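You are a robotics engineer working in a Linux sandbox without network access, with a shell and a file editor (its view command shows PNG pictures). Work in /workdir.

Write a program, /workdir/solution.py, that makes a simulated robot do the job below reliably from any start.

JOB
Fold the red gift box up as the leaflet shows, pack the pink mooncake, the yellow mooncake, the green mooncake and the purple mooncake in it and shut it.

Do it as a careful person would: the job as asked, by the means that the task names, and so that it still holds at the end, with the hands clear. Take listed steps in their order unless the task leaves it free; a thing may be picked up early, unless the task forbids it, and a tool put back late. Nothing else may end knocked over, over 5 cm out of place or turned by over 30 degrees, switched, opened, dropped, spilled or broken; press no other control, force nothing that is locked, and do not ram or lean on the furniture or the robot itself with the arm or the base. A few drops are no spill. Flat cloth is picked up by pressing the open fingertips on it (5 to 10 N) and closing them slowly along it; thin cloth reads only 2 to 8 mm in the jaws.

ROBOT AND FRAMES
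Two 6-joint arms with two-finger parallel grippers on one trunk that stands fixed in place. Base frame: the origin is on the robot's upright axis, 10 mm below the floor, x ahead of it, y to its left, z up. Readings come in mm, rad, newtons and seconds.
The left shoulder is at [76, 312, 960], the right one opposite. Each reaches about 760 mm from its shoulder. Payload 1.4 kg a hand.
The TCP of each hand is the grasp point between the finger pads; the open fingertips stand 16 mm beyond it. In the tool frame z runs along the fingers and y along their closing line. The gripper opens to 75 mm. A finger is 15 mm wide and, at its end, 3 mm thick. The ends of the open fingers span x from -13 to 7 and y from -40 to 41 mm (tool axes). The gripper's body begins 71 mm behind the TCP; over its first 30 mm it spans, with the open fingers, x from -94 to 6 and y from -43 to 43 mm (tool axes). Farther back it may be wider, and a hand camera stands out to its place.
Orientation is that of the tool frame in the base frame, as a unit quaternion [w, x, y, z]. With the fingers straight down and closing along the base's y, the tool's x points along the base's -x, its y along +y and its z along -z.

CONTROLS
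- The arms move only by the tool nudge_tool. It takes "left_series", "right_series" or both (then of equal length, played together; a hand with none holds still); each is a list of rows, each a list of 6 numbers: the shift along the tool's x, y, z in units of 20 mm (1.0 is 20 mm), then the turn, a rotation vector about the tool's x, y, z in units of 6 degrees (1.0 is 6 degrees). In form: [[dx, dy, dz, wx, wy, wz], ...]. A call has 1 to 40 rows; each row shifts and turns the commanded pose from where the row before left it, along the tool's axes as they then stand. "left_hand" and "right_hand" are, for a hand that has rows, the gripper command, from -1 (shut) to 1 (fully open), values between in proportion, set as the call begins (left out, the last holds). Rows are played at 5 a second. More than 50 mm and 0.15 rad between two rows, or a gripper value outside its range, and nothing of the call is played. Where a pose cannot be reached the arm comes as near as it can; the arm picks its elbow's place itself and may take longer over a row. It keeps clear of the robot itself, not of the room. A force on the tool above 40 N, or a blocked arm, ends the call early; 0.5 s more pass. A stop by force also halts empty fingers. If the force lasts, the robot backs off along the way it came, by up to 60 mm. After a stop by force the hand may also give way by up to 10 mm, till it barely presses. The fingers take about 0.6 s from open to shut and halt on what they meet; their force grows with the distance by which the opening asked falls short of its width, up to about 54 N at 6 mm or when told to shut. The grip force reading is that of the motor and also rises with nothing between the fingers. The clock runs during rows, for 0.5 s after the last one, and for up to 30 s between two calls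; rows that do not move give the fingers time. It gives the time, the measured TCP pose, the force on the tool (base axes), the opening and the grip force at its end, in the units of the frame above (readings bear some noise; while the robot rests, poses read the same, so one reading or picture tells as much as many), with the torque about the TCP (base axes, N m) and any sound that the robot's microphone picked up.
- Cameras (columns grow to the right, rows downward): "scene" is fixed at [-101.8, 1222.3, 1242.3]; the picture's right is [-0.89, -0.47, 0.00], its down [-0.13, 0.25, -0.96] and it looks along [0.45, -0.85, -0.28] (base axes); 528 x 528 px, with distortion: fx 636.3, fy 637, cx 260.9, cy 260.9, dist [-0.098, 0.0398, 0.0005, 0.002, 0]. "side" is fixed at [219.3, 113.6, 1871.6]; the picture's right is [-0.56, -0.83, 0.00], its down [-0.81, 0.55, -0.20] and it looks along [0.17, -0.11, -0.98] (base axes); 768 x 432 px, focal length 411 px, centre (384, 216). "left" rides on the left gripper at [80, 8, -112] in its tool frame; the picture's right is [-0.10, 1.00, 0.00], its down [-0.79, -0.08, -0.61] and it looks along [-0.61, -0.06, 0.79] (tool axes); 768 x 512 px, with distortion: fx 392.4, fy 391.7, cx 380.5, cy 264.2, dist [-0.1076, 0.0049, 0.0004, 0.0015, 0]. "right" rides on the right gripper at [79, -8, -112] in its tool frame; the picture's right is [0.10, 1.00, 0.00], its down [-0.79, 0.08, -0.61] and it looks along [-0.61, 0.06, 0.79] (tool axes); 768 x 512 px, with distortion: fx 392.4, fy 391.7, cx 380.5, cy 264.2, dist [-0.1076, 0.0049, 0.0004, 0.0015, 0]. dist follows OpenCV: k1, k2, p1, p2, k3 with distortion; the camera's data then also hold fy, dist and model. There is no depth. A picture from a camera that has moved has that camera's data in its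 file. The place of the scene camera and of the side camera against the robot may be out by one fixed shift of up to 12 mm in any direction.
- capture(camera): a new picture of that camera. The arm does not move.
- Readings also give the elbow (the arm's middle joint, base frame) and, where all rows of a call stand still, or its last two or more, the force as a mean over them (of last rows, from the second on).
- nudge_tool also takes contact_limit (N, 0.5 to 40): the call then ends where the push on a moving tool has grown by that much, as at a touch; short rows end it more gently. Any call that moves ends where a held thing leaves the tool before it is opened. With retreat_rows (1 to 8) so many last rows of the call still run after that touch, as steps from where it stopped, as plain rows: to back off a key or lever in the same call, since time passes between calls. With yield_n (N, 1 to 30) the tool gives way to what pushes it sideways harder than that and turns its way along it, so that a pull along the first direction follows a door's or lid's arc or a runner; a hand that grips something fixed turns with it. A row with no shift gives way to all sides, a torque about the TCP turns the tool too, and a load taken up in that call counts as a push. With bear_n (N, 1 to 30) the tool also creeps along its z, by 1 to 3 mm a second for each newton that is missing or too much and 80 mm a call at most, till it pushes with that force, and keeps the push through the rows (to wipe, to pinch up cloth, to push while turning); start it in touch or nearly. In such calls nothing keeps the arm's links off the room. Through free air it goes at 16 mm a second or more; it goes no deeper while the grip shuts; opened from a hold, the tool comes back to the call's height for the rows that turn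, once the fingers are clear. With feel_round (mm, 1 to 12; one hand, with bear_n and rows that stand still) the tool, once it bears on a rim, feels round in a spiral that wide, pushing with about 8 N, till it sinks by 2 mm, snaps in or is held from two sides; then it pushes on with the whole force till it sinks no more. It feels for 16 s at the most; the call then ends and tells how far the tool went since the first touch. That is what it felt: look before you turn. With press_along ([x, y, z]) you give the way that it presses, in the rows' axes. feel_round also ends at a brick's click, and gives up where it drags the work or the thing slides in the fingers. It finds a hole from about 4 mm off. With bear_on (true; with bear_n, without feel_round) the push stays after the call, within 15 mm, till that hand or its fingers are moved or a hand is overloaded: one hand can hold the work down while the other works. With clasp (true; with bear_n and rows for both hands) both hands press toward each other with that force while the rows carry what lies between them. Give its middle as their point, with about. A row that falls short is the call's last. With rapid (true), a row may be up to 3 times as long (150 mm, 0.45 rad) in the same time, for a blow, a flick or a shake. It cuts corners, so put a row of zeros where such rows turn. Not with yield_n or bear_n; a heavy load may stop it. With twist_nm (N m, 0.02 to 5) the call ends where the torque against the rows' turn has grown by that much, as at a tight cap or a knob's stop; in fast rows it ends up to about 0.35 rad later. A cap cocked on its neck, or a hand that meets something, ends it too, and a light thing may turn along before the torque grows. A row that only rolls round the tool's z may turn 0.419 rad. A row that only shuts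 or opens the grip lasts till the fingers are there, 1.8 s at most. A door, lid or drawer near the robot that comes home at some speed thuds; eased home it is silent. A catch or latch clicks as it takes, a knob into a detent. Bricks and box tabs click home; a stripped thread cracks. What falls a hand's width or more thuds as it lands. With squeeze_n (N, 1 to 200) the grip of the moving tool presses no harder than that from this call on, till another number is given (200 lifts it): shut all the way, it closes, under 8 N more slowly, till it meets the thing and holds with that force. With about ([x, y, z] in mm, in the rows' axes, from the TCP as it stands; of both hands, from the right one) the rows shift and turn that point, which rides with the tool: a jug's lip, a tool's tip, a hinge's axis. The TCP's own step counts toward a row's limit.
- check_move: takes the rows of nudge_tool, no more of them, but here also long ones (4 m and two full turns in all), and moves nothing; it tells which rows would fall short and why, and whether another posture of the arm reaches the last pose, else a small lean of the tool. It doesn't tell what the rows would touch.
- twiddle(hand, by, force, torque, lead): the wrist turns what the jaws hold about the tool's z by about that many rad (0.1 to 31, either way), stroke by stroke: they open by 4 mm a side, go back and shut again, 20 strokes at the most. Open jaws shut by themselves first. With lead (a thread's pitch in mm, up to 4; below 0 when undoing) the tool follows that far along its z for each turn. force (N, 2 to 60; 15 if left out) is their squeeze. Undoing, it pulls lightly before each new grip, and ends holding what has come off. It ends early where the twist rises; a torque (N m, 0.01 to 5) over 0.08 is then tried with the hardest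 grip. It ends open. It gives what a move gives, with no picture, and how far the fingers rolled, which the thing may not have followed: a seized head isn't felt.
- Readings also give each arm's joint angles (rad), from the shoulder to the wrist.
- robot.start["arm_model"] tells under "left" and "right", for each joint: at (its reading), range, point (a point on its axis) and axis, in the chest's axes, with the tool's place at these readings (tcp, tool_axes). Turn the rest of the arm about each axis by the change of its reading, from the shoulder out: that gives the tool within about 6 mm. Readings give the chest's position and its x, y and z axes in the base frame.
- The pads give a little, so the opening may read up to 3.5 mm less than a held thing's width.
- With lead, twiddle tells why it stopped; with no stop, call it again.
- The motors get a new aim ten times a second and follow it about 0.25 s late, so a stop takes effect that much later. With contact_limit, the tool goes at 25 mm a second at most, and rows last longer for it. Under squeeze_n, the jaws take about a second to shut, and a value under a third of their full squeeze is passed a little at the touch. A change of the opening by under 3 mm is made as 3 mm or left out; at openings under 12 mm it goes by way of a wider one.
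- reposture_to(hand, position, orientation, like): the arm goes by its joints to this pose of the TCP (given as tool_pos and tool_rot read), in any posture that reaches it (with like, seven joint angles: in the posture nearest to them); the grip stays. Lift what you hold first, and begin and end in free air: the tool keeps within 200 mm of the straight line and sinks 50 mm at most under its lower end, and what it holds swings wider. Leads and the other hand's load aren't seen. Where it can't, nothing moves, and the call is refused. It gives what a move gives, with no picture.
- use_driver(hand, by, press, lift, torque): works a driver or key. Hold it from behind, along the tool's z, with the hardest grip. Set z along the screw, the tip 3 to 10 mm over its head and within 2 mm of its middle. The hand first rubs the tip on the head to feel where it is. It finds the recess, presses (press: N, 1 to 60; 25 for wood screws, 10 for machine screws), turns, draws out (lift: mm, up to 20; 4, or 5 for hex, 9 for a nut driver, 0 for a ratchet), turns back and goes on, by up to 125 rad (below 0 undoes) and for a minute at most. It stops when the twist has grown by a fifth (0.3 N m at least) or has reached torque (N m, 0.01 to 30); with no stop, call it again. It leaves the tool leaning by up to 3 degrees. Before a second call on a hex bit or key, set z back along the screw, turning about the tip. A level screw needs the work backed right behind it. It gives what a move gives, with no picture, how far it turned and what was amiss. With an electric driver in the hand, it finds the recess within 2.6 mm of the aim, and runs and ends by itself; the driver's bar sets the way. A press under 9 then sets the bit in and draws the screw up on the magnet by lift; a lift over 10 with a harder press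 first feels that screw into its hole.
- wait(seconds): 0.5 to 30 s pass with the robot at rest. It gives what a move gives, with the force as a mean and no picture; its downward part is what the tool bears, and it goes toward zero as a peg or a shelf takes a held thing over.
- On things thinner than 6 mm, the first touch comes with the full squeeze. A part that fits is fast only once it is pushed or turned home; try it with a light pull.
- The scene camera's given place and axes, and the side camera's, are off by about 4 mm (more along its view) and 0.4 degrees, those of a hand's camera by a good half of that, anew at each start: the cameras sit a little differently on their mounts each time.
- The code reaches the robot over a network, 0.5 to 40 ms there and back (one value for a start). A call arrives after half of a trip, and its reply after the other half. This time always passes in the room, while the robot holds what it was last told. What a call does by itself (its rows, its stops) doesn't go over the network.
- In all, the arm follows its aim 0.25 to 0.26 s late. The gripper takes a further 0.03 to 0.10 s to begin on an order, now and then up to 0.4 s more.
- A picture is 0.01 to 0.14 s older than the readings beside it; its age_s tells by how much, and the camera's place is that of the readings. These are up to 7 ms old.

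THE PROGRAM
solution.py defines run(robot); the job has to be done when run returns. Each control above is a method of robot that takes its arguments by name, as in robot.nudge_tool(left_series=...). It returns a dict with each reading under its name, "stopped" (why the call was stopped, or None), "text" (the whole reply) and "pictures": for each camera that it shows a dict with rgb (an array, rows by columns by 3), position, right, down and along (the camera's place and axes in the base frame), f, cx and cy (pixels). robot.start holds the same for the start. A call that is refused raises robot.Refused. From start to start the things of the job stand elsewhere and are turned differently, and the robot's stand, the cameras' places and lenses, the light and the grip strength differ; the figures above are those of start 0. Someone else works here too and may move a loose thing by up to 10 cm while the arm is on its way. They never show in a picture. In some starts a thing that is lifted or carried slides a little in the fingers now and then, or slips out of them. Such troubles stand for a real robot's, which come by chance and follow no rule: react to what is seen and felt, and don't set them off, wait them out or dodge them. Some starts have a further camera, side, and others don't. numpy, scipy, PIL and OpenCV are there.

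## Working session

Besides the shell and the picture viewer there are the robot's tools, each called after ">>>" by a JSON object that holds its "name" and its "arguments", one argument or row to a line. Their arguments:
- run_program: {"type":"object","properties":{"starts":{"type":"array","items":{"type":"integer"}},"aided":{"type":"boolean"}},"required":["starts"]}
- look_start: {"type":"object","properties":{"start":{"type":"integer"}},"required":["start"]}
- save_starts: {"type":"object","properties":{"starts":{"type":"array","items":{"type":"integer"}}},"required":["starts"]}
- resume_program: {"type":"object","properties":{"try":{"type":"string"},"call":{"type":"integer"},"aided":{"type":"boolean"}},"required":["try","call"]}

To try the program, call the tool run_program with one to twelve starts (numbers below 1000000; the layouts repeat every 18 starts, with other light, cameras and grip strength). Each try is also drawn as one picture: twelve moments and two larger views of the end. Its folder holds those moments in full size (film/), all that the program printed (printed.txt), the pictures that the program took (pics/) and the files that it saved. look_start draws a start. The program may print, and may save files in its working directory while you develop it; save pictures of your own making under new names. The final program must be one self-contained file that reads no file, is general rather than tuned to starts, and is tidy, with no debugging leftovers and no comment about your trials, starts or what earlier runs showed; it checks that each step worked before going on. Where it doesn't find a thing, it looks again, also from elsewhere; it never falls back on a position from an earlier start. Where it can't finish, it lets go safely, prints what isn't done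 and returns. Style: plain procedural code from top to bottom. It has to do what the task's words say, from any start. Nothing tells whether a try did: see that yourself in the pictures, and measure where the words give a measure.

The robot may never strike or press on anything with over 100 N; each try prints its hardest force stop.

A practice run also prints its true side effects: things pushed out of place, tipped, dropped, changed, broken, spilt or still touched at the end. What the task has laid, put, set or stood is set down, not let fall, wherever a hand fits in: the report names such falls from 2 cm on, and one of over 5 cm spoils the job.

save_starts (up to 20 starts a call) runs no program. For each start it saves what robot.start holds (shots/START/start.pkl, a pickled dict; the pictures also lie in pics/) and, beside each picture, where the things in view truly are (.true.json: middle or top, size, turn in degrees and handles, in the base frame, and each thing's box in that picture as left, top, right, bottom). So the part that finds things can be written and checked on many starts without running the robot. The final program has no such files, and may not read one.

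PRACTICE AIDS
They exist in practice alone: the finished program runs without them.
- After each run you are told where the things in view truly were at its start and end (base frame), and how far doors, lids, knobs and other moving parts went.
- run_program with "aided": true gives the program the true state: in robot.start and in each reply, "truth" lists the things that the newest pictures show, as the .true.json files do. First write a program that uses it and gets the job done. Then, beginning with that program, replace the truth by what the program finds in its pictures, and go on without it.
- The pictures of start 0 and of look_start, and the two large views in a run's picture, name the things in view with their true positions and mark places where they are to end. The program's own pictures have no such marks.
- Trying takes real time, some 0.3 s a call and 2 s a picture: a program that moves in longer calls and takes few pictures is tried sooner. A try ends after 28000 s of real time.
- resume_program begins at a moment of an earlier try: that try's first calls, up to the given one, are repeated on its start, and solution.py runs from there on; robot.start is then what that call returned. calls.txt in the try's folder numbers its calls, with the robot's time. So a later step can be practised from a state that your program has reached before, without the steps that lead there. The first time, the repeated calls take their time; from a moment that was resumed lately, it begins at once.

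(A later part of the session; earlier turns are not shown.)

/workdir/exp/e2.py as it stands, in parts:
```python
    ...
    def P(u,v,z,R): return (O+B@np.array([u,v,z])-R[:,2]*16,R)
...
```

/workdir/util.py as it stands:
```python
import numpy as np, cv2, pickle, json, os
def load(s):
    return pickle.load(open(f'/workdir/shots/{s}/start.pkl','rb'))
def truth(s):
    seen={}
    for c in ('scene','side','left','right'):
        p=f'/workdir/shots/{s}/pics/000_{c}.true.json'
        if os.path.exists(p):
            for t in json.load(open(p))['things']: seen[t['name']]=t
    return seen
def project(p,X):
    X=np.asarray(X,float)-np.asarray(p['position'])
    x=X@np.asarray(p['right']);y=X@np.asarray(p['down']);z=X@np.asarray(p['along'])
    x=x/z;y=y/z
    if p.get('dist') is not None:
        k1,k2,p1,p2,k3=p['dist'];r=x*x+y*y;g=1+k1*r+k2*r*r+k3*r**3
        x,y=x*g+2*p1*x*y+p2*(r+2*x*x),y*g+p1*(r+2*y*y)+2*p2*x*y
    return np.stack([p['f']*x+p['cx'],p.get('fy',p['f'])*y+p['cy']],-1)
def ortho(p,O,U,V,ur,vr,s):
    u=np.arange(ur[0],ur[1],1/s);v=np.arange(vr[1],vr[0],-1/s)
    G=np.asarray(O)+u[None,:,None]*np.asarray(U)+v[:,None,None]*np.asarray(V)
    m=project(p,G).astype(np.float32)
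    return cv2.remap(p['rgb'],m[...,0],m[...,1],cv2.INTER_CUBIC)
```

```bash
cd /workdir; cat > m.py <<'E'
import sys,glob,cv2,numpy as np,os
# m.py [run] [filter] [cols] [height] [from] [to]
a=sys.argv[1:]+[None]*6
run=sorted(glob.glob('runs/*'))[-1] if a[0] in(None,'-') else sorted(glob.glob(f'runs/{a[0]}*'))[-1]
fs=[f for f in sorted(glob.glob(run+'/pics/*.png')) if '/000_' not in f and any(k in os.path.basename(f) for k in (a[1] or '_').split(','))]
fs=fs[int(a[4] or 0):int(a[5] or 999)]
H=int(a[3] or 400);W=int(H*1.3);C=int(a[2] or 3);ims=[]
for f in fs:
    im=cv2.imread(f);s=min(H/im.shape[0],W/im.shape[1]);im=cv2.resize(im,None,fx=s,fy=s,interpolation=cv2.INTER_AREA)
    o=np.zeros((H,W,3),np.uint8);o[:im.shape[0],:im.shape[1]]=im[:H,:W];cv2.putText(o,os.path.basename(f)[:-4],(3,15),0,.55,(0,255,255),2);ims.append(o)
while len(ims)%C: ims.append(ims[0]*0)
cv2.imwrite('v/m.png',np.vstack([np.hstack(ims[i:i+C]) for i in range(0,len(ims),C)]));print(run,len(fs))
E
cat $(ls -d runs/*|tail -1)/out.txt; python3 m.py - _ 4 360
```

```text
['red gift box', 'pink mooncake', 'red gift box inside', 'yellow mooncake', 'green mooncake', 'purple mooncake', 'red gift box right wall top', 'red gift box right outer wall', 'red gift box right inner wall', 'red gift box left inner wall', 'red gift box left wall top', 'red gift box right front ear', 'red gift box left back ear', 'red gift box left outer wall', 'red gift box right back ear', 'red gift box front wall']
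1  r cmd [ 338. -223.  784.] err [ 4.  -1.6  4.4] [-1.2 -0.4 -0.2] F [-0.5, -0.2, 0.9] g 0.0   B[308, 19, 747] y-83 t0
2  l cmd [301.  75. 786.] err [4.3 1.3 3.4] [ 0.5 -1.2  0.1] F [0.7, 0.0, 1.3] g 0.0   B[308, 19, 747] y-83 t0
3 15 l cmd [301.  75. 776.] err [5.2 1.  4.4] [ 0.4 -1.2  0.1] F [0.1, 0.0, 1.0] g 0.0   B[308, 19, 747] y-83 t0
4 10 l cmd [301.  75. 771.] err [5.6 0.8 5.5] [ 0.4 -1.3  0.1] F [-0.2, 0.2, 2.1] g 0.0   B[308, 19, 747] y-83 t0
5 5 l cmd [301.  75. 766.] err [6.  0.2 5.7] [ 0.4 -1.3  0.1] F [0.1, 0.3, 1.0] g 0.0   B[308, 19, 747] y-83 t0
6 0 l cmd [301.  75. 761.] err [ 5.9 -0.4  7.9] [ 0.1 -1.4  0. ] F [0.1, 1.0, 4.7] g 0.0   B[308, 18, 747] y-83 t0
7 -5 l cmd [301.  75. 756.] err [ 6.1 -2.1 12.7] [-0.5 -1.4 -0.1] F [-0.2, 2.1, 7.1] g 0.0   B[308, 16, 747] y-83 t0
8 -10 l cmd [301.  75. 751.] err [ 6.  -3.6 17. ] [-1.4 -1.1 -0.2] F [-0.4, 4.0, 11.2] g 0.0   B[308, 15, 747] y-83 t0
9 -15 l cmd [301.  75. 746.] err [ 6.3 -5.2 21.6] [-2.3 -0.9 -0.1] F [-1.0, 5.8, 14.3] g 0.0   B[308, 13, 747] y-83 t0
10 -20 l cmd [301.  75. 741.] err [ 6.5 -6.9 26. ] [-3.3 -0.6 -0.1] F [-1.0, 7.0, 18.3] g 0.0   B[308, 10, 747] y-83 t0
11 15 r cmd [ 338. -223.  774.] err [ 4.7 -1.7  5. ] [-1.2 -0.5 -0.3] F [0.2, 0.4, 0.9] g 0.0   B[308, 10, 747] y-83 t0
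12 10 r cmd [ 338. -223.  769.] err [ 5.5 -1.4  5.2] [-1.1 -0.6 -0.3] F [0.3, 0.2, 1.0] g 0.0   B[308, 10, 747] y-83 t0
13 5 r cmd [ 338. -223.  764.] err [ 5.2 -1.5  4.8] [-1.2 -0.5 -0.3] F [0.5, 0.1, 0.8] g 0.0   B[308, 10, 747] y-83 t0
14 0 r cmd [ 338. -223.  759.] err [ 6.2 -1.4  4.3] [-1.1 -0.7 -0.4] F [-0.1, -0.1, 2.1] g 0.0   B[308, 10, 747] y-83 t0
15 -5 r cmd [ 338. -223.  754.] err [ 5.6 -1.9  4.8] [-1.1 -0.6 -0.3] F [-0.3, 0.0, 1.3] g 0.0   B[308, 10, 747] y-83 t0
16 -10 r cmd [ 338. -223.  749.] err [ 5.  -1.7  5.9] [-1.1 -0.5 -0.3] F [-0.5, -1.7, 4.4] g 0.0   B[308, 10, 747] y-83 t0
20 225 r cmd [ 337. -213.  752.] err [ 7.  -9.1  3.3] [-1.1 -0.5 -0.3] F [1.8, -5.5, 4.1] g 0.0   B[308, 10, 747] y-83 t0
21 215 r cmd [ 335. -204.  752.] err [  8.7 -14.5   3.3] [-1.5 -0.6 -1.2] F [3.5, -9.5, 7.6] g 0.0   B[308, 10, 747] y-83 t0
22 210 r cmd [ 335. -199.  752.] err [  9.7 -16.3   3.5] [-1.8 -0.8 -1.2] F [1.8, -8.0, 7.7] g 0.0   B[308, 10, 747] y-83 t0
23 205 r cmd [ 334. -194.  752.] err [ 10.9 -16.4   3.9] [-2.  -1.1 -1.2] F [3.7, -8.5, 7.1] g 0.0   B[308, 10, 747] y-83 t0
24 200 r cmd [ 333. -189.  752.] err [ 12.1 -14.5   4. ] [-2.  -1.5 -1.1] F [1.9, -6.1, 6.4] g 0.0   B[308, 10, 747] y-83 t0
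27 (198, 0) r cmd [ 333. -187.  759.] err [ 12.2 -15.5  -2.4] [-2.  -1.7 -1. ] F [3.8, -6.8, 4.0] g 0.0   B[308, 10, 747] y-83 t0
28 (196, 6) r cmd [ 333. -185.  765.] err [ 11.9 -17.   -7.6] [-2.7 -1.8 -0.6] F [3.3, -6.6, 0.3] g 0.0   B[308, 10, 747] y-83 t0
29 (194, 12) r cmd [ 333. -183.  771.] err [ 10.5 -18.9 -13.1] [-3.6 -2.  -0.2] F [2.8, -6.2, -1.1] g 0.0   B[308, 10, 747] y-83 t0
30 (192, 20) r cmd [ 333. -181.  779.] err [ 3.  -4.6 -7.7] [-1.1 -0.2  0.3] F [1.7, -0.3, -1.5] g 0.0   B[308, 9, 747] y-83 t0
31 (188, 30) r cmd [ 332. -177.  789.] err [ 2.7 -4.9 -7.9] [-1.  0. -0.] F [1.1, 0.7, -0.6] g 0.0   B[308, 9, 747] y-83 t0
32 (180, 40) r cmd [ 331. -169.  799.] err [ 3.1 -5.4 -8. ] [-1.  0. -0.] F [1.5, -0.3, -1.8] g 0.0   B[308, 9, 747] y-83 t0
33 (160, 40) r cmd [ 329. -149.  799.] err [ 1.2 -5.3 -6.5] [-1.   0.7 -0. ] F [2.9, -0.6, -0.4] g 0.0   B[308, 9, 747] y-83 t0
34 (140, 35) r cmd [ 326. -129.  794.] err [ 1.9 -4.5 -3.6] [-0.8  0.1  0. ] F [1.9, -0.6, -2.1] g 0.0   B[308, 9, 747] y-83 t0
35 (120, 35) r cmd [ 324. -109.  794.] err [ 2.3 -3.6 -2.8] [-0.3  0.3 -0. ] F [1.7, -0.8, -1.2] g 0.0   B[308, 9, 747] y-83 t0
36 (100, 35) r cmd [321. -89. 794.] err [ 0.1 -2.5 -1.3] [0.1 0.5 0.1] F [0.2, -0.1, 0.3] g 0.0   B[308, 9, 747] y-83 t0
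37 (85, 35) r cmd [319. -74. 794.] err [-1.5 -2.  -0.1] [0.4 0.7 0.2] F [0.3, -0.8, -0.7] g 0.0   B[308, 9, 747] y-83 t0
40 (100, 35) r cmd [321. -89. 794.] err [ 1.4  4.4 -1. ] [ 0.5  0.  -0.1] F [1.2, 0.2, 0.0] g 0.0   B[308, 9, 747] y-83 t0
41 (130, 35) r cmd [ 325. -119.  794.] err [ 2.9  2.4 -3.3] [-0.4 -0.2 -0.1] F [0.8, 0.9, 0.0] g 0.0   B[308, 9, 747] y-83 t0
42 (160, 35) r cmd [ 329. -149.  794.] err [ 0.3  0.7 -4.2] [-0.9  0.3 -0. ] F [0.7, 0.8, -1.0] g 0.0   B[308, 9, 747] y-83 t0
43  r cmd [ 338. -228.  799.] err [-0.2 -0.1  1.2] [-0.6 -0.4 -0.5] F [-2.3, -0.1, 0.0] g 0.0   B[308, 9, 747] y-83 t0
44  r cmd [ 338. -228.  799.] err [-1.8 -0.3  1.6] [-0.6 -0.3 -0.1] F [-2.5, 0.3, -0.1] g 0.0   B[308, 9, 747] y-83 t0
runs/003_start2 8
```

View /workdir/v/m.png

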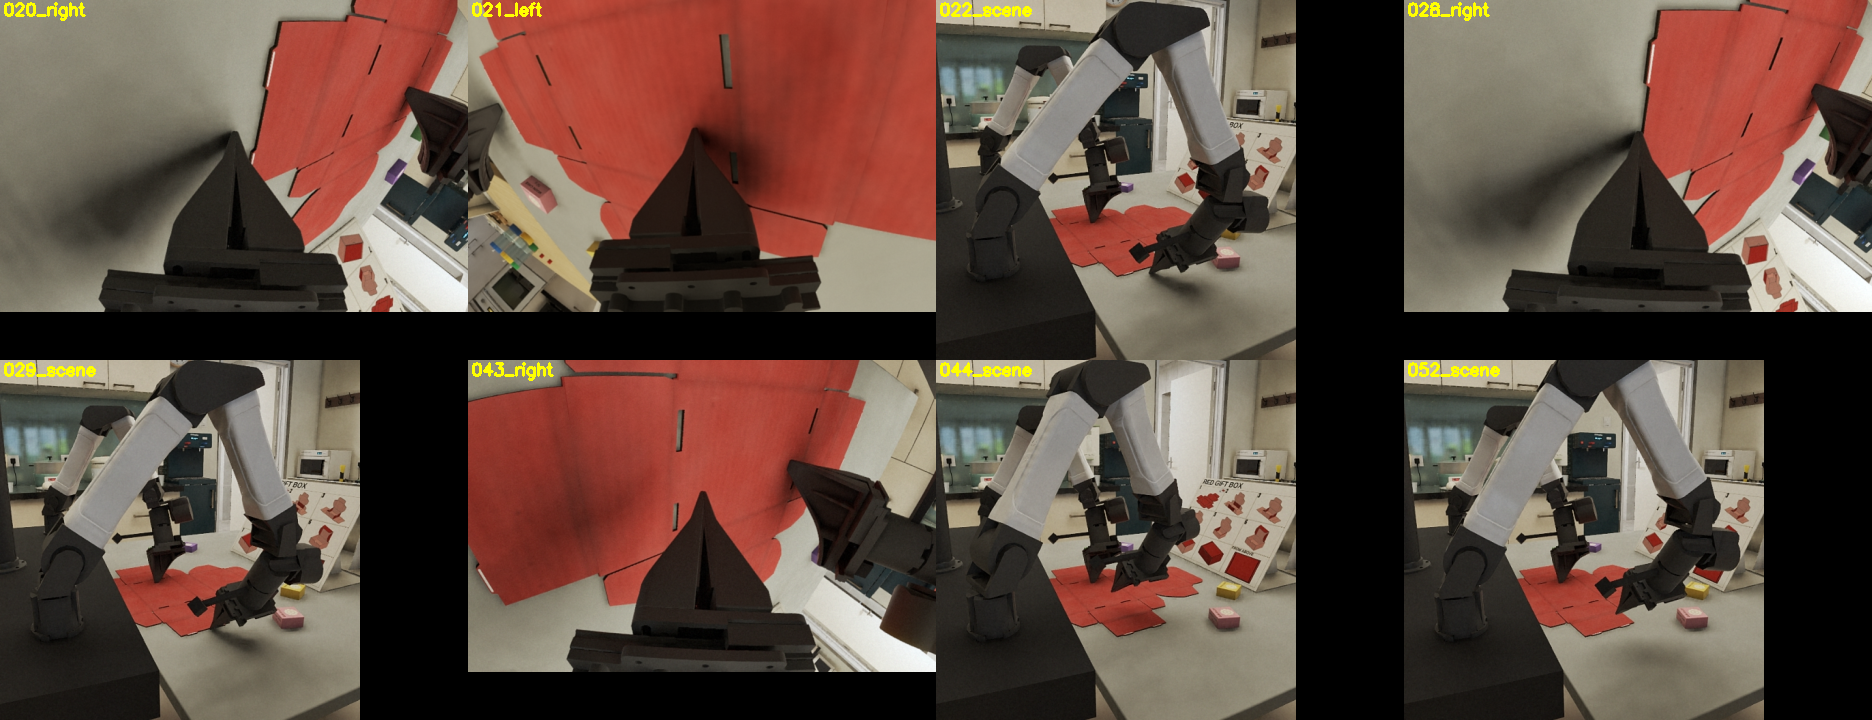

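```bash
cd /workdir; cat > kin.py <<'E'
import numpy as np
from scipy.spatial.transform import Rotation as Rot
J=[0,1,3,4,5,6]
def rot(w):
    a=np.linalg.norm(w)
    if a<1e-12: return np.eye(3)
    x,y,z=np.asarray(w)/a;K=np.array([[0,-z,y],[z,0,-x],[-y,x,0]])
    return np.eye(3)+np.sin(a)*K+(1-np.cos(a))*K@K
def model(st,h):
    m=st['arm_model'][h];c=np.array([0,0,960.])
    ax=np.array(m['axis'])[J];ax/=np.linalg.norm(ax,axis=1)[:,None]
    return dict(at=np.array(m['at'])[J],rng=np.array(m['range'])[J],pt=np.array(m['point'])[J]+c,ax=ax,p=np.array(m['tcp'])+c,R=Rot.from_matrix(np.array(m['tool_axes']).T).as_matrix())
def fk(m,q,jac=False):
    R=np.eye(3);t=np.zeros(3);A=[];P=[]
    for i in range(6):
        A.append(R@m['ax'][i]);P.append(R@m['pt'][i]+t)
        r=rot(m['ax'][i]*(q[i]-m['at'][i]));t=t+R@(m['pt'][i]-r@m['pt'][i]);R=R@r
    p=R@m['p']+t
    if jac:
        A=np.array(A);P=np.array(P)
        return p,R@m['R'],np.vstack([np.cross(A,p-P).T,A.T]),P,A
    return p,R@m['R']
def ik(m,p,R,q):
    q=np.array(q,float)
    for i in range(30):
        a,B,Jm,_,_=fk(m,q,True)
        e=np.r_[p-a,Rot.from_matrix(R@B.T).as_rotvec()*200];Jm[3:]*=200
        if np.linalg.norm(e)<.01:break
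        d=np.linalg.solve(Jm.T@Jm+np.eye(6)*4,Jm.T@e);q=np.clip(q+d*min(1,.5/abs(d).max()),*m['rng'].T)
    return q,np.linalg.norm(e)
E
cat > t.py <<'E'
from util import *
from lib0 import quat
from kin import *
st=load(2)
for run in ('002','003'):
  L=pickle.load(open(f'runs/{run}_start2/log.pkl','rb'))
  h='right';m=model(st,h);lastq=m['at']
  for e in L:
    if h+'_tool_pos' not in e: continue
    q=np.array(e[h+'_joint angles'])[J];p,R=fk(m,q)
    qc,_=ik(m,*e['cmd'][h],q)
    if abs(qc-lastq).max()<1e-3: continue
    print((p-e[h+'_tool_pos']).round(1),'dq',((qc-lastq)*1000).round(),'lag',((qc-q)*1000).round(), e[h+'_contact_force'])
    lastq=qc
for h in('left','right'):
  m=model(st,h);p,R,_,P,A=fk(m,[0,0,np.pi/2,np.pi/2,np.pi/2,0],True);print(p,R,P,A)
E
python3 t.py
```

```text
[ 0.2 -0.1 -0. ] dq [-0.  0. -0.  1. -1.  1.] lag [-1.  0.  0.  1. -2.  1.] [0.0, -0.1, -0.2]
[-0.5 -0.1 -0.1] dq [-560. -201.  472. -271.   13. -550.] lag [ -9. -20.  15. -20.  -2. -35.] [2.2, 0.7, 0.4]
[0.2 0.  0.2] dq [ 614.  230. -283.   53.   -0.  614.] lag [  7.  21. -24.  21.  12.  35.] [-1.8, -1.6, -0.1]
[-0.   0.1 -0. ] dq [-614. -230.  283.  -53.    0. -614.] lag [ -7. -25.  19.  -9.  -2. -35.] [3.1, 0.7, 0.0]
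[-0.2 -0.1  0.2] dq [  -0.   84.  122. -206.   -0.   -0.] lag [ -3.  12.  15. -41.  -2.  -5.] [-0.1, 0.9, 0.5]
[0.1 0.1 0.2] dq [  -0.  -84. -122.  206.   -0.   -0.] lag [ -3. -15. -12.  38.  -2.  -3.] [-0.6, 0.8, 0.1]
[-0.   0.3 -0. ] dq [   0.  366. -476.  110.   -0.    0.] lag [ -2.  21. -22.  28.  -2.  -2.] [-1.9, 0.4, -0.7]
[-0.6 -0.   0.1] dq [  -0. -366.  476. -110.    0.   -0.] lag [ -3. -23.  17. -16.  -2.  -3.] [1.8, 0.6, 0.4]
[0.4 0.2 0.3] dq [ -165.  -503.   252.   251.     0. -1376.] lag [ -8. -10.  13.  14.  -7. -13.] [2.0, 0.6, 1.0]
[-0.1  0.1 -0.1] dq [-96. 121. -78. -43.   0. 690.] lag [ -8.   3. -15.  -6. -10.  16.] [-1.8, 1.1, 0.0]
[-0.  -0.2  0. ] dq [-156.   50.  -36.  -13.   -0.  630.] lag [-11.   6. -18.  -7. -14.  14.] [-1.7, 0.5, -0.9]
[-0.  -0.2 -0.1] dq [-160.  -35.   26.    9.   -0.  626.] lag [ -9. -17.   9.   4. -14.  14.] [1.8, -1.1, 0.6]
[ 0.4 -0.1  0.3] dq [-111. -110.   73.   37.   -0.  674.] lag [-12. -14.  15.  11. -12.  14.] [2.3, -0.3, 1.0]
[0.1 0.2 0. ] dq [  271.   145.   -99.   -46.     0. -1300.] lag [ 13.   2. -18.  -5.  -5. -39.] [-2.3, -0.1, -1.4]
[0.2 0.1 0.1] dq [  251.  -170.   114.    56.     0. -1320.] lag [  6. -10.  11.  11.  -0. -15.] [1.9, -0.7, 0.5]
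[-0.4  0.2 -0. ] dq [-96. 121. -78. -43.   0. 690.] lag [-10.   5. -18.  -6.  -3.  12.] [-2.5, 1.7, -1.7]
[-0.1  0.2 -0. ] dq [-156.   50.  -36.  -13.   -0.  630.] lag [-11.   6. -19.  -7.  -5.  14.] [-1.6, 2.0, -1.5]
[-0.   0.1  0.2] dq [-160.  -35.   26.    9.   -0.  626.] lag [ -9. -17.   7.   4.  -9.  16.] [1.0, 0.6, 0.0]
[ 0.3 -0.1  0.2] dq [-111. -110.   73.   37.   -0.  674.] lag [ -5. -13.  13.  13. -10.  18.] [0.8, 0.4, 0.0]
[-0.1  0.2  0.2] dq [  271.   145.   -99.   -46.     0. -1300.] lag [ 13.   8. -18.  -5.  -5. -37.] [-2.2, 0.5, -1.6]
[-0.3  0.1 -0.1] dq [-598.  302.  454. -643. -590. -743.] lag [ -3.  15.  10. -10. -19. -13.] [-0.5, -0.2, 0.9]
[-0.3  0.5 -0.4] dq [ -0.  29.   4. -33.   0.  -0.] lag [ -3.  16.  10.  -9. -17. -12.] [0.2, 0.4, 0.9]
[-0.1  0.1  0.3] dq [  0.  15.   2. -16.  -0.   0.] lag [ -3.  19.  12. -10. -17. -12.] [0.3, 0.2, 1.0]
[-0.4  0.3 -0.1] dq [ -0.  15.   1. -16.   0.  -0.] lag [ -3.  15.  13. -13. -17. -12.] [0.5, 0.1, 0.8]
[-0.5  0.1  0.2] dq [ -0.  15.   1. -16.  -0.  -0.] lag [ -3.  16.  12.  -8. -17. -12.] [-0.1, -0.1, 2.1]
[-0.1  0.   0.3] dq [  0.  15.   0. -16.   0.   0.] lag [ -1.  17.  12. -12. -17. -10.] [-0.3, 0.0, 1.3]
[ 0.6 -0.1  0.4] dq [  0.  15.   0. -16.   0.   0.] lag [ -1.  21.  12. -16. -17. -12.] [-0.5, -1.7, 4.4]
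[-0.2  0.4  0.1] dq [ 30. -17.  15. -18.  -3.  36.] lag [ 20.   4.  27. -31. -18.  16.] [1.8, -5.5, 4.1]
[-0.4  0.1  0.2] dq [ 30.  -7.  13. -27.  -2.  36.] lag [ 36.   7.  26. -33. -27.  17.] [3.5, -9.5, 7.6]
[-0.2  0.3  0.4] dq [ 15.  -3.   6. -13.  -1.  18.] lag [ 39.  10.  27. -35. -32.  20.] [1.8, -8.0, 7.7]
[-0.3  0.3 -0.2] dq [ 15.  -3.   6. -13.  -1.  18.] lag [ 38.  12.  26. -30. -36.  19.] [3.7, -8.5, 7.1]
[ 0.3 -0.2  0.2] dq [ 15.  -3.   5. -13.  -1.  18.] lag [ 34.  15.  26. -25. -36.  16.] [1.9, -6.1, 6.4]
[0.3 0.1 0.3] dq [  6. -23.   1.  17.  -0.   7.] lag [ 36.  -4.  25.  -4. -36.  20.] [3.8, -6.8, 4.0]
[ 0.4 -0.1  0.3] dq [  6. -20.   1.  15.  -0.   7.] lag [ 34. -16.  23.   9. -50.  27.] [3.3, -6.6, 0.3]
[0.1 0.4 0.2] dq [  6. -19.   0.  15.  -0.   7.] lag [ 31. -27.  17.  23. -66.  32.] [2.8, -6.2, -1.1]
[-0.3  0.4 -0.2] dq [  6. -25.  -1.  22.  -0.   7.] lag [  5. -26.  11.  10. -19.  11.] [1.7, -0.3, -1.5]
[-0.2  0.5  0.3] dq [ 12. -31.  -2.  25.  -0.  15.] lag [  7. -25.  10.   9. -17.   8.] [1.1, 0.7, -0.6]
[-0.   0.6  0.3] dq [ 24. -32.  -1.  16.  -0.  30.] lag [  9. -26.  11.   8. -17.  12.] [1.5, -0.3, -1.8]
[-0.  -0.1  0.1] dq [ 61.  -6.  12. -48.   2.  74.] lag [ 10. -25.  14. -10. -15.  13.] [2.9, -0.6, -0.4]
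[-0.4  0.1 -0.2] dq [ 60.  12.   9. -63.   4.  73.] lag [  9. -16.  11. -11. -10.  13.] [1.9, -0.6, -2.1]
[0.1 0.1 0.1] dq [ 59.   1.  -0. -41.   6.  72.] lag [ 10. -14.  13. -11.  -4.  12.] [1.7, -0.8, -1.2]
[-0.3  0.  -0.2] dq [ 58.   5.  -7. -37.   9.  69.] lag [  8.  -9.   6. -13.   5.  12.] [0.2, -0.1, 0.3]
[ 0.3 -0.   0. ] dq [ 42.   6.  -9. -25.   8.  50.] lag [ 8. -3. -1. -8. 12. 10.] [0.3, -0.8, -0.7]
[-0.3  0.1 -0. ] dq [-42.  -6.   9.  25.  -8. -50.] lag [ -8.  -9.   6.  12.   5. -14.] [1.2, 0.2, 0.0]
[-0.3  0.1 -0.1] dq [ -88.   -6.    7.   58.  -12. -105.] lag [ -8. -15.  12.   9.  -8.  -9.] [0.8, 0.9, 0.0]
[-0.5 -0.4 -0.3] dq [ -90.    2.   -6.   66.   -7. -109.] lag [ -7. -13.   3.   6. -15. -12.] [0.7, 0.8, -1.0]
[-0.   0.   0.3] dq [-241.   34.  -85.  219.    9. -293.] lag [ -2.  17. -15.  14.  -8. -16.] [-2.3, -0.1, 0.0]
[ 280.99  299.95 1043.71] [[-1. -0. -0.]
 [-0.  1.  0.]
 [ 0.  0. -1.]] [[  60.    300.    919.1 ]
 [  80.03  299.96  960.  ]
 [  80.05  300.   1223.97]
 [ 324.98  299.94 1283.99]
 [ 364.45  299.99 1210.01]
 [ 324.96  299.99 1174.69]] [[ 0.  0. -1.]
 [-0.  1.  0.]
 [-0.  1.  0.]
 [-0.  1.  0.]
 [ 1. -0. -0.]
 [ 0. -0.  1.]]
[ 280.94 -299.92 1043.71] [[-1. -0.  0.]
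 [-0.  1.  0.]
 [-0.  0. -1.]] [[  60.   -300.    919.1 ]
 [  79.95 -299.99  960.  ]
 [  79.99 -299.96 1224.04]
 [ 324.97 -299.92 1284.02]
 [ 364.51 -300.02 1210.03]
 [ 324.94 -300.01 1174.72]] [[ 0.  0.  1.]
 [-0.  1.  0.]
 [-0.  1.  0.]
 [-0.  1.  0.]
 [-1. -0. -0.]
 [-0.  0. -1.]]
```

```bash
cd /workdir; cat > t.py <<'E'
from util import *
from lib0 import quat
from kin import *
st=load(2)
X=[];Y=[]
for run in ('002','003'):
 L=pickle.load(open(f'runs/{run}_start2/log.pkl','rb'))
 for h in('left','right'):
  m=model(st,h)
  for e in L:
    if h+'_tool_pos' not in e: continue
    q=np.array(e[h+'_joint angles'])[J];p,R,Jm,_,_=fk(m,q,True);Jm[:3]/=1000
    qc,_=ik(m,*e['cmd'][h],q)
    if run=='003': X.append(q-qc);Y.append(Jm.T@np.r_[e[h+'_contact_force'],e[h+'_wrist_torque']])
X=np.array(X);Y=np.array(Y)
for j in range(6):
    c=np.polyfit(X[:,j],Y[:,j],1);print(j,c,np.std(Y[:,j]-np.polyval(c,X[:,j])),np.std(Y[:,j]))
o=np.argsort(X[:,1]);print(np.c_[X[o,1]*1000,Y[o,1]][::3].T)
o=np.argsort(X[:,4]);print(np.c_[X[o,4]*1000,Y[o,4]][::3].T)
E
python3 t.py
```

```text
0 [65.87 -0.26] 0.32351117866238477 0.8033313126717253
1 [56.63 -0.38] 0.8439469335052104 2.0826813912228728
2 [71.13  0.02] 0.5015760212946138 0.697126235332313
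3 [10.18 -0.11] 0.22797888000718072 0.3086623780371003
4 [13.4  -0.11] 0.17976605452303462 0.507773772690756
5 [7.19 0.04] 0.07143771872605255 0.10414981224960693
[[-70.54 -70.54 -70.54 -69.54 -69.54 -69.54 -69.54 -69.54 -69.54 -67.54 -40.18 -19.76 -17.44 -16.36 -15.2  -15.2  -15.2  -15.2  -13.06  -7.16   3.14   9.34  15.49  24.86  25.87]
 [ -4.9   -4.64  -4.9   -4.33  -4.35  -4.51  -4.62  -4.89  -4.35  -4.63  -1.87  -0.27   0.42  -0.31  -0.23   0.05   0.14  -0.08  -0.47  -2.7    0.25  -0.15  -0.17  -0.09   0.21]]
[[-57.19 -55.19 -55.19 -53.19 -53.19 -51.19 -51.19 -50.19 -50.19 -48.19 -12.18  -0.37   7.51  10.43  15.46  16.81  16.98  17.03  17.03  19.03  19.03  19.03  19.03  35.92  50.34]
 [ -0.98  -0.73  -0.78  -0.88  -0.7   -0.76  -0.94  -0.87  -0.72  -0.76   0.14   0.13  -0.06   0.38   0.22  -0.02   0.3   -0.04  -0.1   -0.02  -0.05   0.01  -0.03   0.33   0.9 ]]
```

```bash
cd /workdir; cat > lib1.py <<'E'
import numpy as np, cv2, pickle, time
from scipy.spatial.transform import Rotation as Rot
np.set_printoptions(precision=2,suppress=True,linewidth=200)
S={}
HANDS=('left','right')
JI=[0,1,3,4,5,6]
KP=np.array([80,80,80,20,20,20.])
LAG=np.array([8,17,14,11,14,13])/1000
def quat(q): return Rot.from_quat([q[1],q[2],q[3],q[0]]).as_matrix()
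def rot(w):
    return cv2.Rodrigues(np.asarray(w,float))[0]
def unrot(R): return Rot.from_matrix(R).as_rotvec()
def rz(d): return rot([0,0,np.radians(d)])
def ry(d): return rot([0,np.radians(d),0])
def rx(d): return rot([np.radians(d),0,0])
DOWN=np.diag([-1.,1,-1])
def model(h):
    s=1 if h=='left' else -1
    pt=np.array([[60,0,919.1],[80,0,960],[80,0,1224],[325,0,1284],[364.5,0,1210],[324.95,0,1174.7]])+[0,300*s,0]
    ax=np.array([[0,0,-s],[0,1,0],[0,1,0],[0,1,0],[s,0,0],[0,0,s]],float)
    rng=np.array([[-2.58309,3.01942],[-1.53589,2.05949],[.03491,3.05433],[-1.53589,1.53589],[.03491,3.10669],[-2.05949,2.05949]])
    return dict(at=np.array([0,0,1,1,1,0])*np.pi/2,rng=rng,pt=pt,ax=ax,p=np.array([280.96,299.94*s,1043.71-16]),R=DOWN)
M={h:model(h) for h in HANDS}
def fk(h,q,jac=False):
    m=M[h];R=np.eye(3);t=np.zeros(3);A=[];P=[]
    for i in range(6):
        A.append(R@m['ax'][i]);P.append(R@m['pt'][i]+t)
        r=rot(m['ax'][i]*(q[i]-m['at'][i]));t=t+R@(m['pt'][i]-r@m['pt'][i]);R=R@r
    p=R@m['p']+t
    if jac:
        A=np.array(A);P=np.array(P)
        return p,R@m['R'],np.vstack([np.cross(A,p-P).T,A.T]),P,A
    return p,R@m['R']
def ik(h,p,R,q):
    q=np.array(q,float)
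    for i in range(30):
        a,B,Jm,_,_=fk(h,q,True)
        e=np.r_[p-a,unrot(R@B.T)*200];Jm[3:]*=200
        if np.linalg.norm(e)<.02:break
        d=np.linalg.solve(Jm.T@Jm+np.eye(6)*4,Jm.T@e);q=np.clip(q+d*min(1,.5/abs(d).max()),*M[h]['rng'].T)
    return q,np.linalg.norm(e)
def read(h,r=None):
    r=r or S['r'];R=quat(r[h+'_tool_rot']);return np.array(r[h+'_tool_pos'],float)+16*R[:,2],R
def joints(h,r=None):
    r=r or S['r'];return ik(h,*read(h,r),np.array(r[h+'_joint angles'])[JI])[0]
def init(robot,saved=None):
    S['robot']=robot;S['r']=robot.start;S['log']=[];S['n']=0
    for h in HANDS: S[h]=dict(cmd=read(h),aim=read(h),q=joints(h),lead=np.zeros(6),F=np.zeros(3))
    if saved: S.update(pickle.loads(saved))
    keep(robot.start,'start',0)
def say(*a):
    with open('out.txt','a') as f: print(*a,file=f)
def short(n): return ''.join(w[0] for w in n.replace('red gift box ','').split()).upper()
def state(r=None):
    r=r or S['r'];o=[]
    for t in r.get('truth',[]):
        if t['name']=='red gift box': o.append('B%d,%d,%d y%d t%d'%(*t['centre'],t['yaw'],t['tilt']))
        if 'now' in t and abs(t['now'])>0: o.append('%s=%d'%(short(t['name']),t['now']))
    return ' '.join(sorted(o))
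def keep(r,tag='',n=1):
    S['n']+=n
    S['log'].append(dict(r,tag=tag,n=S['n'],saved=pickle.dumps({k:v for k,v in S.items() if k not in('robot','log','r')})))
def dump(): pickle.dump(S['log'],open('log.pkl','wb'))
def fmt(v,d=0): return '('+' '.join(('%.'+str(d)+'f')%x for x in v)+')'
def rows(h,way,step,turn,force):
    a=S[h];p,R=a['aim'];poses=[]
    for q,Q in way:
        q=np.asarray(q,float);w=unrot(R.T@Q)
        n=max(1,int(np.ceil(max(np.linalg.norm(q-p)/step,np.linalg.norm(w)/turn))))
        poses+=[(p+(q-p)*i/n,R@rot(w*i/n)) for i in range(1,n+1)];p,R=q,Q
    out=[];F0=a['F'];F1=F0 if force is None else np.array(force,float)
    for i,(p,R) in enumerate(poses):
        q,e=ik(h,p,R,a['q'])
        if e>1: say('IK',e,fmt(q,2))
        a['lead']=np.clip(a['lead']+(q-a['q'])*8,-LAG,LAG);a['q']=q;a['aim']=(p,R)
        a['F']=F0+(F1-F0)*(i+1)/len(poses)
        c,C=fk(h,q+a['lead']+fk(h,q,True)[2][:3].T@a['F']/1000/KP)
        b,B=a['cmd'];a['cmd']=(c,C)
        d=(c-16*C[:,2])-(b-16*B[:,2]);w=unrot(B.T@C)
        n=int(max(np.linalg.norm(d)/48,np.linalg.norm(w)/.145))+1
        for k in range(n):
            out.append([float(x) for x in np.r_[B.T@d/20/n,np.degrees(w/n)/6]]);B=B@rot(w/n)
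    return out
def move(h,way,step=30,turn=.1,grip=None,hold=1,tag='',force=None,**kw):
    rr=rows(h,way or [S[h]['aim']],step,turn,force)+[[0.]*6]*hold
    if grip is not None: kw[h+'_hand']=grip
    for i in range(0,len(rr),40):
        S['r']=r=S['robot'].nudge_tool(**{h+'_series':rr[i:i+40]},**kw)
        keep(r,tag)
        if r['stopped']: break
    p,R=read(h);B=S.get('B',np.eye(3));O=S.get('O',np.zeros(3))
    say(S['n'],tag,h[0],fmt(B.T@(S[h]['aim'][0]-O)),'e',fmt(B.T@(p-S[h]['aim'][0]),1),'F',fmt(B.T@r[h+'_contact_force']),'g%.1f'%r[h+'_finger_gap'],r['stopped'] or '',[l for l in r['text'].split('\n') if 'sound' in l or 'heard' in l] or '',state())
    return r
def snap(*cams,tag=''):
    for c in cams:
        r=S['robot'].capture(camera=c);keep(r,tag)
    return r
def boxframe():
    t=[t for t in S['r']['truth'] if t['name']=='red gift box'][0]
    S['B']=rz(t['yaw']);S['O']=np.array(t['centre'][:2]+[t['foot_top_z'][0]])
def P(u,v,z,R): return (S['O']+S['B']@np.array([u,v,z]),S['B']@rz(90)@R@DOWN)
def V(u,v,z): return S['B']@np.array([u,v,z],float)
def run(robot):
    init(robot,globals().get('SAVED'))
    try: main(robot)
    finally: dump()
E
cat > mk.py <<'E'
import sys,pickle,glob
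# mk.py lib exp [run call]
s=''.join(open(f).read() for f in sys.argv[1].split(','))+open(sys.argv[2]).read()
if len(sys.argv)>3:
    L=pickle.load(open(glob.glob(f'runs/{sys.argv[3]}*')[0]+'/log.pkl','rb'))
    e=[e for e in L if e['n']==int(sys.argv[4])][-1]
    s+='\nSAVED=%r\n'%e['saved']
open('solution.py','w').write(s)
E
cat > exp/e3.py <<'E'
def main(robot):
    boxframe()
    RL=rx(-20);RR=rx(30)
    move('right',[P(235,0,120,RR),P(222,0,25,RR)],grip=-1)
    move('left',[P(-50,0,100,RL),P(-50,0,25,RL)],grip=-1)
    for z in (15,8): move('left',[P(-50,0,z,RL)],step=4)
    move('left',[P(-50,0,8,RL)]*3,force=V(0,0,-15))
    for z in (10,0,-4): move('right',[P(215,0,z,RR)],step=4)
    for u in (211,208,205,202,199,196): move('right',[P(u,0,-4.5,RR)],step=2)
    snap('right')
    for u,z in ((196,-2),(196,1),(196,6),(194,12),(192,20),(188,30),(180,40),(160,40),(140,35),(120,35),(100,35),(85,35),(70,35)): move('right',[P(u,0,z,RR)],step=5)
    snap('right','scene')
    for u,z in ((100,35),(130,35),(160,35)): move('right',[P(u,0,z,RR)],step=8)
    move('right',[P(240,0,40,RR)])
    move('right',[],hold=20)
    snap('scene')
E
python3 mk.py lib1.py exp/e3.py
```

```text
(no output)
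```

>>> {"name": "run_program", "arguments": {
  "starts": [2],
  "aided": true
}}

```text
start 2: the program ran to its end; ended at 47 s after 36 calls; force stops 0; side effects: giftbox is still touched; picture: runs/004_start2/film.png
truly, at the start (base frame, mm): red gift box middle [308.0, 19.0, 747.0], turned -83.0 degrees; pink mooncake middle [507.0, -232.0, 758.0], turned -104.0 degrees; red gift box inside top [312.0, 19.0, 749.0], turned -83.0 degrees; yellow mooncake middle [612.0, -121.0, 758.0], turned -147.0 degrees; green mooncake middle [393.0, 332.0, 758.0], turned -173.0 degrees; purple mooncake middle [520.0, 343.0, 758.0], turned 131.0 degrees; red gift box right wall top middle [326.0, -130.0, 747.0], turned to 0.0 degrees (shut 90.0, open 0.0); red gift box right outer wall middle [322.0, -98.0, 747.0], turned to 0.0 degrees (shut 90.0, open 0.0); red gift box right inner wall middle [330.0, -161.0, 747.0], turned to 0.0 degrees (shut 90.0, open 0.0); red gift box left inner wall middle [285.0, 199.0, 747.0], turned to 0.0 degrees (shut 90.0, open 0.0); red gift box left wall top middle [289.0, 168.0, 747.0], turned to 0.0 degrees (shut 90.0, open 0.0); red gift box right front ear middle [231.0, -105.0, 747.0], turned to -0.0 degrees (shut 90.0, open 0.0); red gift box left back ear middle [385.0, 143.0, 747.0], turned to 0.0 degrees (shut 90.0, open 0.0); red gift box left outer wall middle [293.0, 136.0, 747.0], turned to 0.0 degrees (shut 90.0, open 0.0); red gift box right back ear middle [413.0, -82.0, 747.0], turned to 0.0 degrees (shut 90.0, open 0.0); red gift box front wall middle [216.0, 7.0, 747.0], turned to 0.0 degrees (shut 90.0, open 0.0)
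truly, at the end (base frame, mm): red gift box middle [308.0, 19.0, 747.0], turned -83.0 degrees; pink mooncake middle [507.0, -232.0, 758.0], turned -104.0 degrees; red gift box inside top [312.0, 19.0, 749.0], turned -83.0 degrees; yellow mooncake middle [612.0, -121.0, 758.0], turned -147.0 degrees; green mooncake middle [393.0, 332.0, 758.0], turned -173.0 degrees; purple mooncake middle [520.0, 343.0, 758.0], turned 131.0 degrees; red gift box left outer wall middle [293.0, 135.0, 747.0], turned to 0.0 degrees (shut 90.0, open 0.0); red gift box left wall top middle [289.0, 167.0, 747.0], turned to -0.0 degrees (shut 90.0, open 0.0); red gift box right inner wall middle [330.0, -162.0, 747.0], turned to -0.0 degrees (shut 90.0, open 0.0); red gift box left back ear middle [385.0, 143.0, 747.0], turned to 0.0 degrees (shut 90.0, open 0.0); red gift box left front ear middle [203.0, 120.0, 747.0], turned to 0.0 degrees (shut 90.0, open 0.0); red gift box back wall middle [400.0, 30.0, 747.0], turned to 0.0 degrees (shut 90.0, open 0.0); red gift box right wall top middle [326.0, -130.0, 747.0], turned to -0.0 degrees (shut 90.0, open 0.0); red gift box front wall middle [216.0, 7.0, 747.0], turned to 0.0 degrees (shut 90.0, open 0.0); red gift box left inner wall middle [285.0, 199.0, 747.0], turned to -0.0 degrees (shut 90.0, open 0.0); red gift box right outer wall middle [322.0, -98.0, 747.0], turned to 0.0 degrees (shut 90.0, open 0.0)
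truly, parts that move: red gift box right wall top turns from 90 (shut) to 0 (open) degrees: 0 at the start, 0 to 0 on the way, -0 at the end; red gift box right outer wall turns from 90 (shut) to 0 (open) degrees: 0 at the start, 0 to 0 on the way, 0 at the end; red gift box right inner wall turns from 90 (shut) to 0 (open) degrees: 0 at the start, 0 to 0 on the way, -0 at the end; red gift box left inner wall turns from 90 (shut) to 0 (open) degrees: 0 at the start, 0 to 0 on the way, -0 at the end; red gift box left wall top turns from 90 (shut) to 0 (open) degrees: 0 at the start, 0 to 0 on the way, -0 at the end; red gift box right front ear turns from 90 (shut) to 0 (open) degrees: -0 at the start, -0 to -0 on the way, -0 at the end; red gift box left back ear turns from 90 (shut) to 0 (open) degrees: 0 at the start, 0 to 0 on the way, 0 at the end; red gift box left outer wall turns from 90 (shut) to 0 (open) degrees: 0 at the start, 0 to 0 on the way, 0 at the end
```

```bash
cd /workdir; cat > o <<'E'
#!/bin/bash
cd /workdir; d=$(ls -d runs/${1}*|tail -1); echo $d; cat $d/out.txt; cat $d/printed.txt | tail -20
E
chmod +x o; ./o; python3 m.py - _ 4 360
```

```text
runs/004_start2
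1  r (222 -0 25) e (0.6 -2.6 -1.2) F (0 -0 1) g0.0   B308,19,747 y-83 t0
2  l (-50 -0 25) e (-1.6 -4.9 -2.5) F (-0 -0 1) g0.0   B308,19,747 y-83 t0
3  l (-50 -0 15) e (0.5 -2.8 -0.9) F (-1 0 2) g0.0   B308,19,747 y-83 t0
4  l (-50 -0 8) e (-0.5 -3.7 -0.6) F (-1 0 2) g0.0   B308,19,747 y-83 t0
5  l (-50 -0 8) e (-1.2 -4.4 -2.7) F (-3 2 18) g0.0   B308,19,747 y-83 t0
6  r (215 -0 10) e (0.7 0.3 -0.4) F (-0 -0 0) g0.0   B308,19,747 y-83 t0
7  r (215 -0 0) e (-0.1 0.3 -0.5) F (1 -1 1) g0.0   B308,19,747 y-83 t0
8  r (215 -0 -4) e (-0.1 0.7 0.5) F (3 0 5) g0.0   B308,19,747 y-83 t0
9  r (211 -0 -4) e (2.6 0.9 1.1) F (3 0 3) g0.0   B308,19,747 y-83 t0
10  r (208 0 -4) e (5.3 1.3 1.5) F (4 1 4) g0.0   B308,19,747 y-83 t0
11  r (205 -0 -4) e (7.3 1.7 1.6) F (6 1 5) g0.0   B308,19,747 y-83 t0
12  r (202 0 -4) e (6.3 2.9 2.0) F (4 2 3) g0.0   B308,19,747 y-83 t0
13  r (199 -0 -4) e (7.2 3.0 1.9) F (5 1 3) g0.0   B308,19,747 y-83 t0
14  r (196 0 -4) e (9.9 3.3 1.9) F (6 2 3) g0.0   B308,19,747 y-83 t0
16  r (196 0 -2) e (9.8 2.9 -0.2) F (7 2 1) g0.0   B308,19,747 y-83 t0
17  r (196 0 1) e (10.0 2.2 -2.8) F (5 1 0) g0.0   B308,19,747 y-83 t0
18  r (196 0 6) e (1.0 0.2 -2.5) F (0 0 -1) g0.0   B308,19,747 y-83 t0
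19  r (194 -0 12) e (0.1 -1.4 -2.4) F (0 -0 -2) g0.0   B308,19,747 y-83 t0
20  r (192 0 20) e (0.6 -0.8 -2.0) F (-0 -0 -1) g0.0   B308,19,747 y-83 t0
21  r (188 -0 30) e (1.1 -1.6 -2.2) F (0 -0 -1) g0.0   B308,19,747 y-83 t0
22  r (180 0 40) e (1.1 -1.8 -2.0) F (-0 0 -2) g0.0   B308,19,747 y-83 t0
23  r (160 -0 40) e (0.2 -1.7 -2.0) F (1 2 -1) g0.0   B308,19,747 y-83 t0
24  r (140 0 35) e (-0.5 -0.5 0.2) F (0 1 2) g0.0   B308,19,747 y-83 t0
25  r (120 -0 35) e (0.8 0.5 -0.4) F (1 -3 0) g0.0   B308,19,747 y-83 t0
26  r (100 0 35) e (-0.1 -0.2 -0.5) F (1 -2 1) g0.0   B308,19,747 y-83 t0
27  r (85 -0 35) e (0.3 0.3 -0.3) F (1 -2 2) g0.0   B308,19,747 y-83 t0
28  r (70 -0 35) e (0.7 0.5 -0.8) F (1 -3 0) g0.0   B308,19,747 y-83 t0
31  r (100 0 35) e (1.6 -1.4 -3.3) F (-1 2 -2) g0.0   B308,19,747 y-83 t0
32  r (130 -0 35) e (1.2 -2.8 -2.8) F (-1 2 -2) g0.0   B308,19,747 y-83 t0
33  r (160 -0 35) e (1.0 -1.3 -2.7) F (-0 2 -2) g0.0   B308,19,747 y-83 t0
34  r (240 -0 40) e (1.1 1.1 0.1) F (-1 -2 0) g0.0   B308,19,747 y-83 t0
35  r (240 -0 40) e (1.2 0.0 0.1) F (-1 -2 1) g0.0   B308,19,747 y-83 t0
runs/004_start2 4
```

View /workdir/v/m.png

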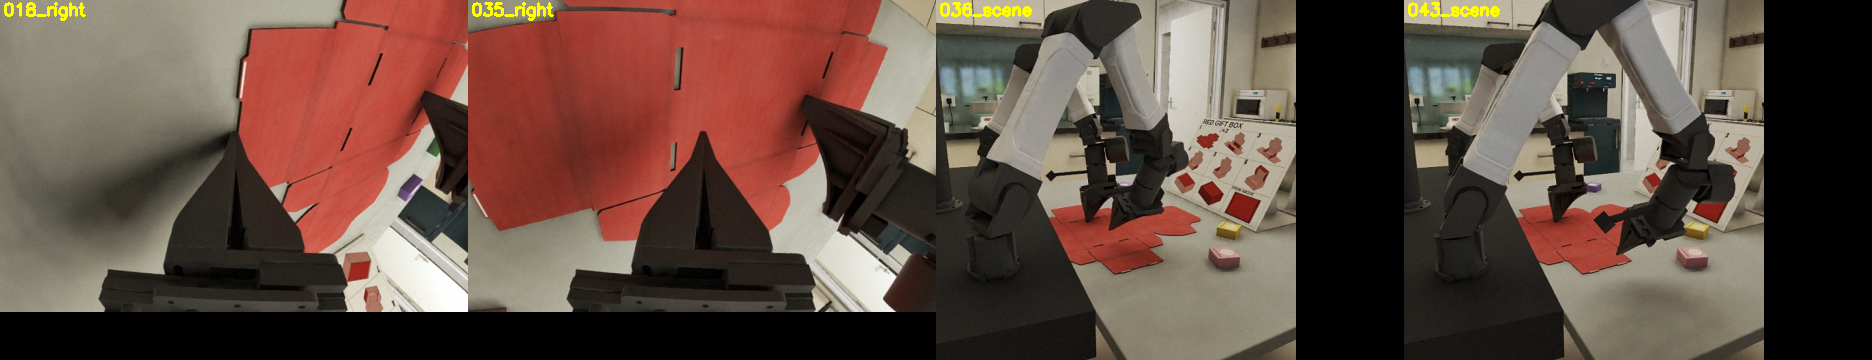

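```bash
cd /workdir; python3 -c "
import cv2,numpy as np
a=cv2.imread('runs/004_start2/pics/018_right.png')[80:260,300:460];b=cv2.imread('runs/003_start2/pics/020_right.png')[80:290,340:500]
a=cv2.resize(a,None,fx=4,fy=4,interpolation=cv2.INTER_CUBIC);b=cv2.resize(b,None,fx=4,fy=4,interpolation=cv2.INTER_CUBIC)[:720]
cv2.imwrite('v/a.png',(255*(np.hstack([a,b])/255.)**.6).astype(np.uint8))"
```

```text
(no output)
```

View /workdir/v/a.png

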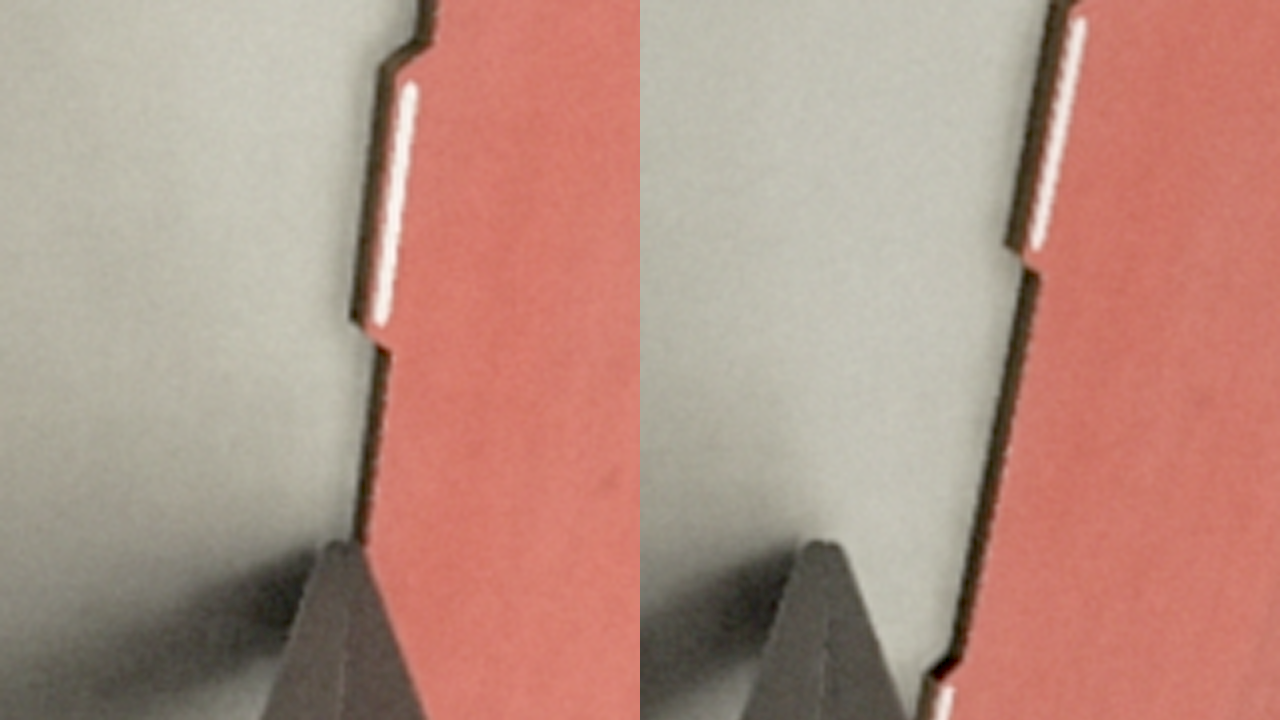

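```bash
cd /workdir; cat > exp/e4.py <<'E'
def trial(name,RR,off,grip,F=6):
    def Q(u,v,z):
        p,R=P(u,v,z,RR);return p-R@np.array(off,float),R
    def at():
        p,R=read('right');return S['B'].T@(p+R@np.array(off,float)-S['O'])
    say(name)
    move('right',[Q(218,0,30)],grip=grip,force=(0,0,0))
    move('right',[Q(216,0,5),Q(215,0,-8)],step=4)
    z=at()[2]
    move('right',[Q(215,0,z-.5),Q(205,0,z-.5)],step=2)
    move('right',[Q(205,0,z-.5)]*2,force=V(-F,0,0))
    for d in (3,6,10,16): move('right',[Q(205,0,z+d)],step=1.5)
    move('right',[Q(220,0,z+16),Q(220,0,30)],step=10,force=(0,0,0))
def main(robot):
    trial('closed10',rx(10),(0,2,0),-1)
    trial('closed0',rx(0),(0,2,0),-1)
    trial('open10',rx(10),(0,-37.5,0),1)
    trial('open25',rx(25),(0,-37.5,0),1)
    trial('open45',rx(45),(0,-37.5,0),1)
E
python3 mk.py lib1.py exp/e4.py 004 5
```

```text
(no output)
```

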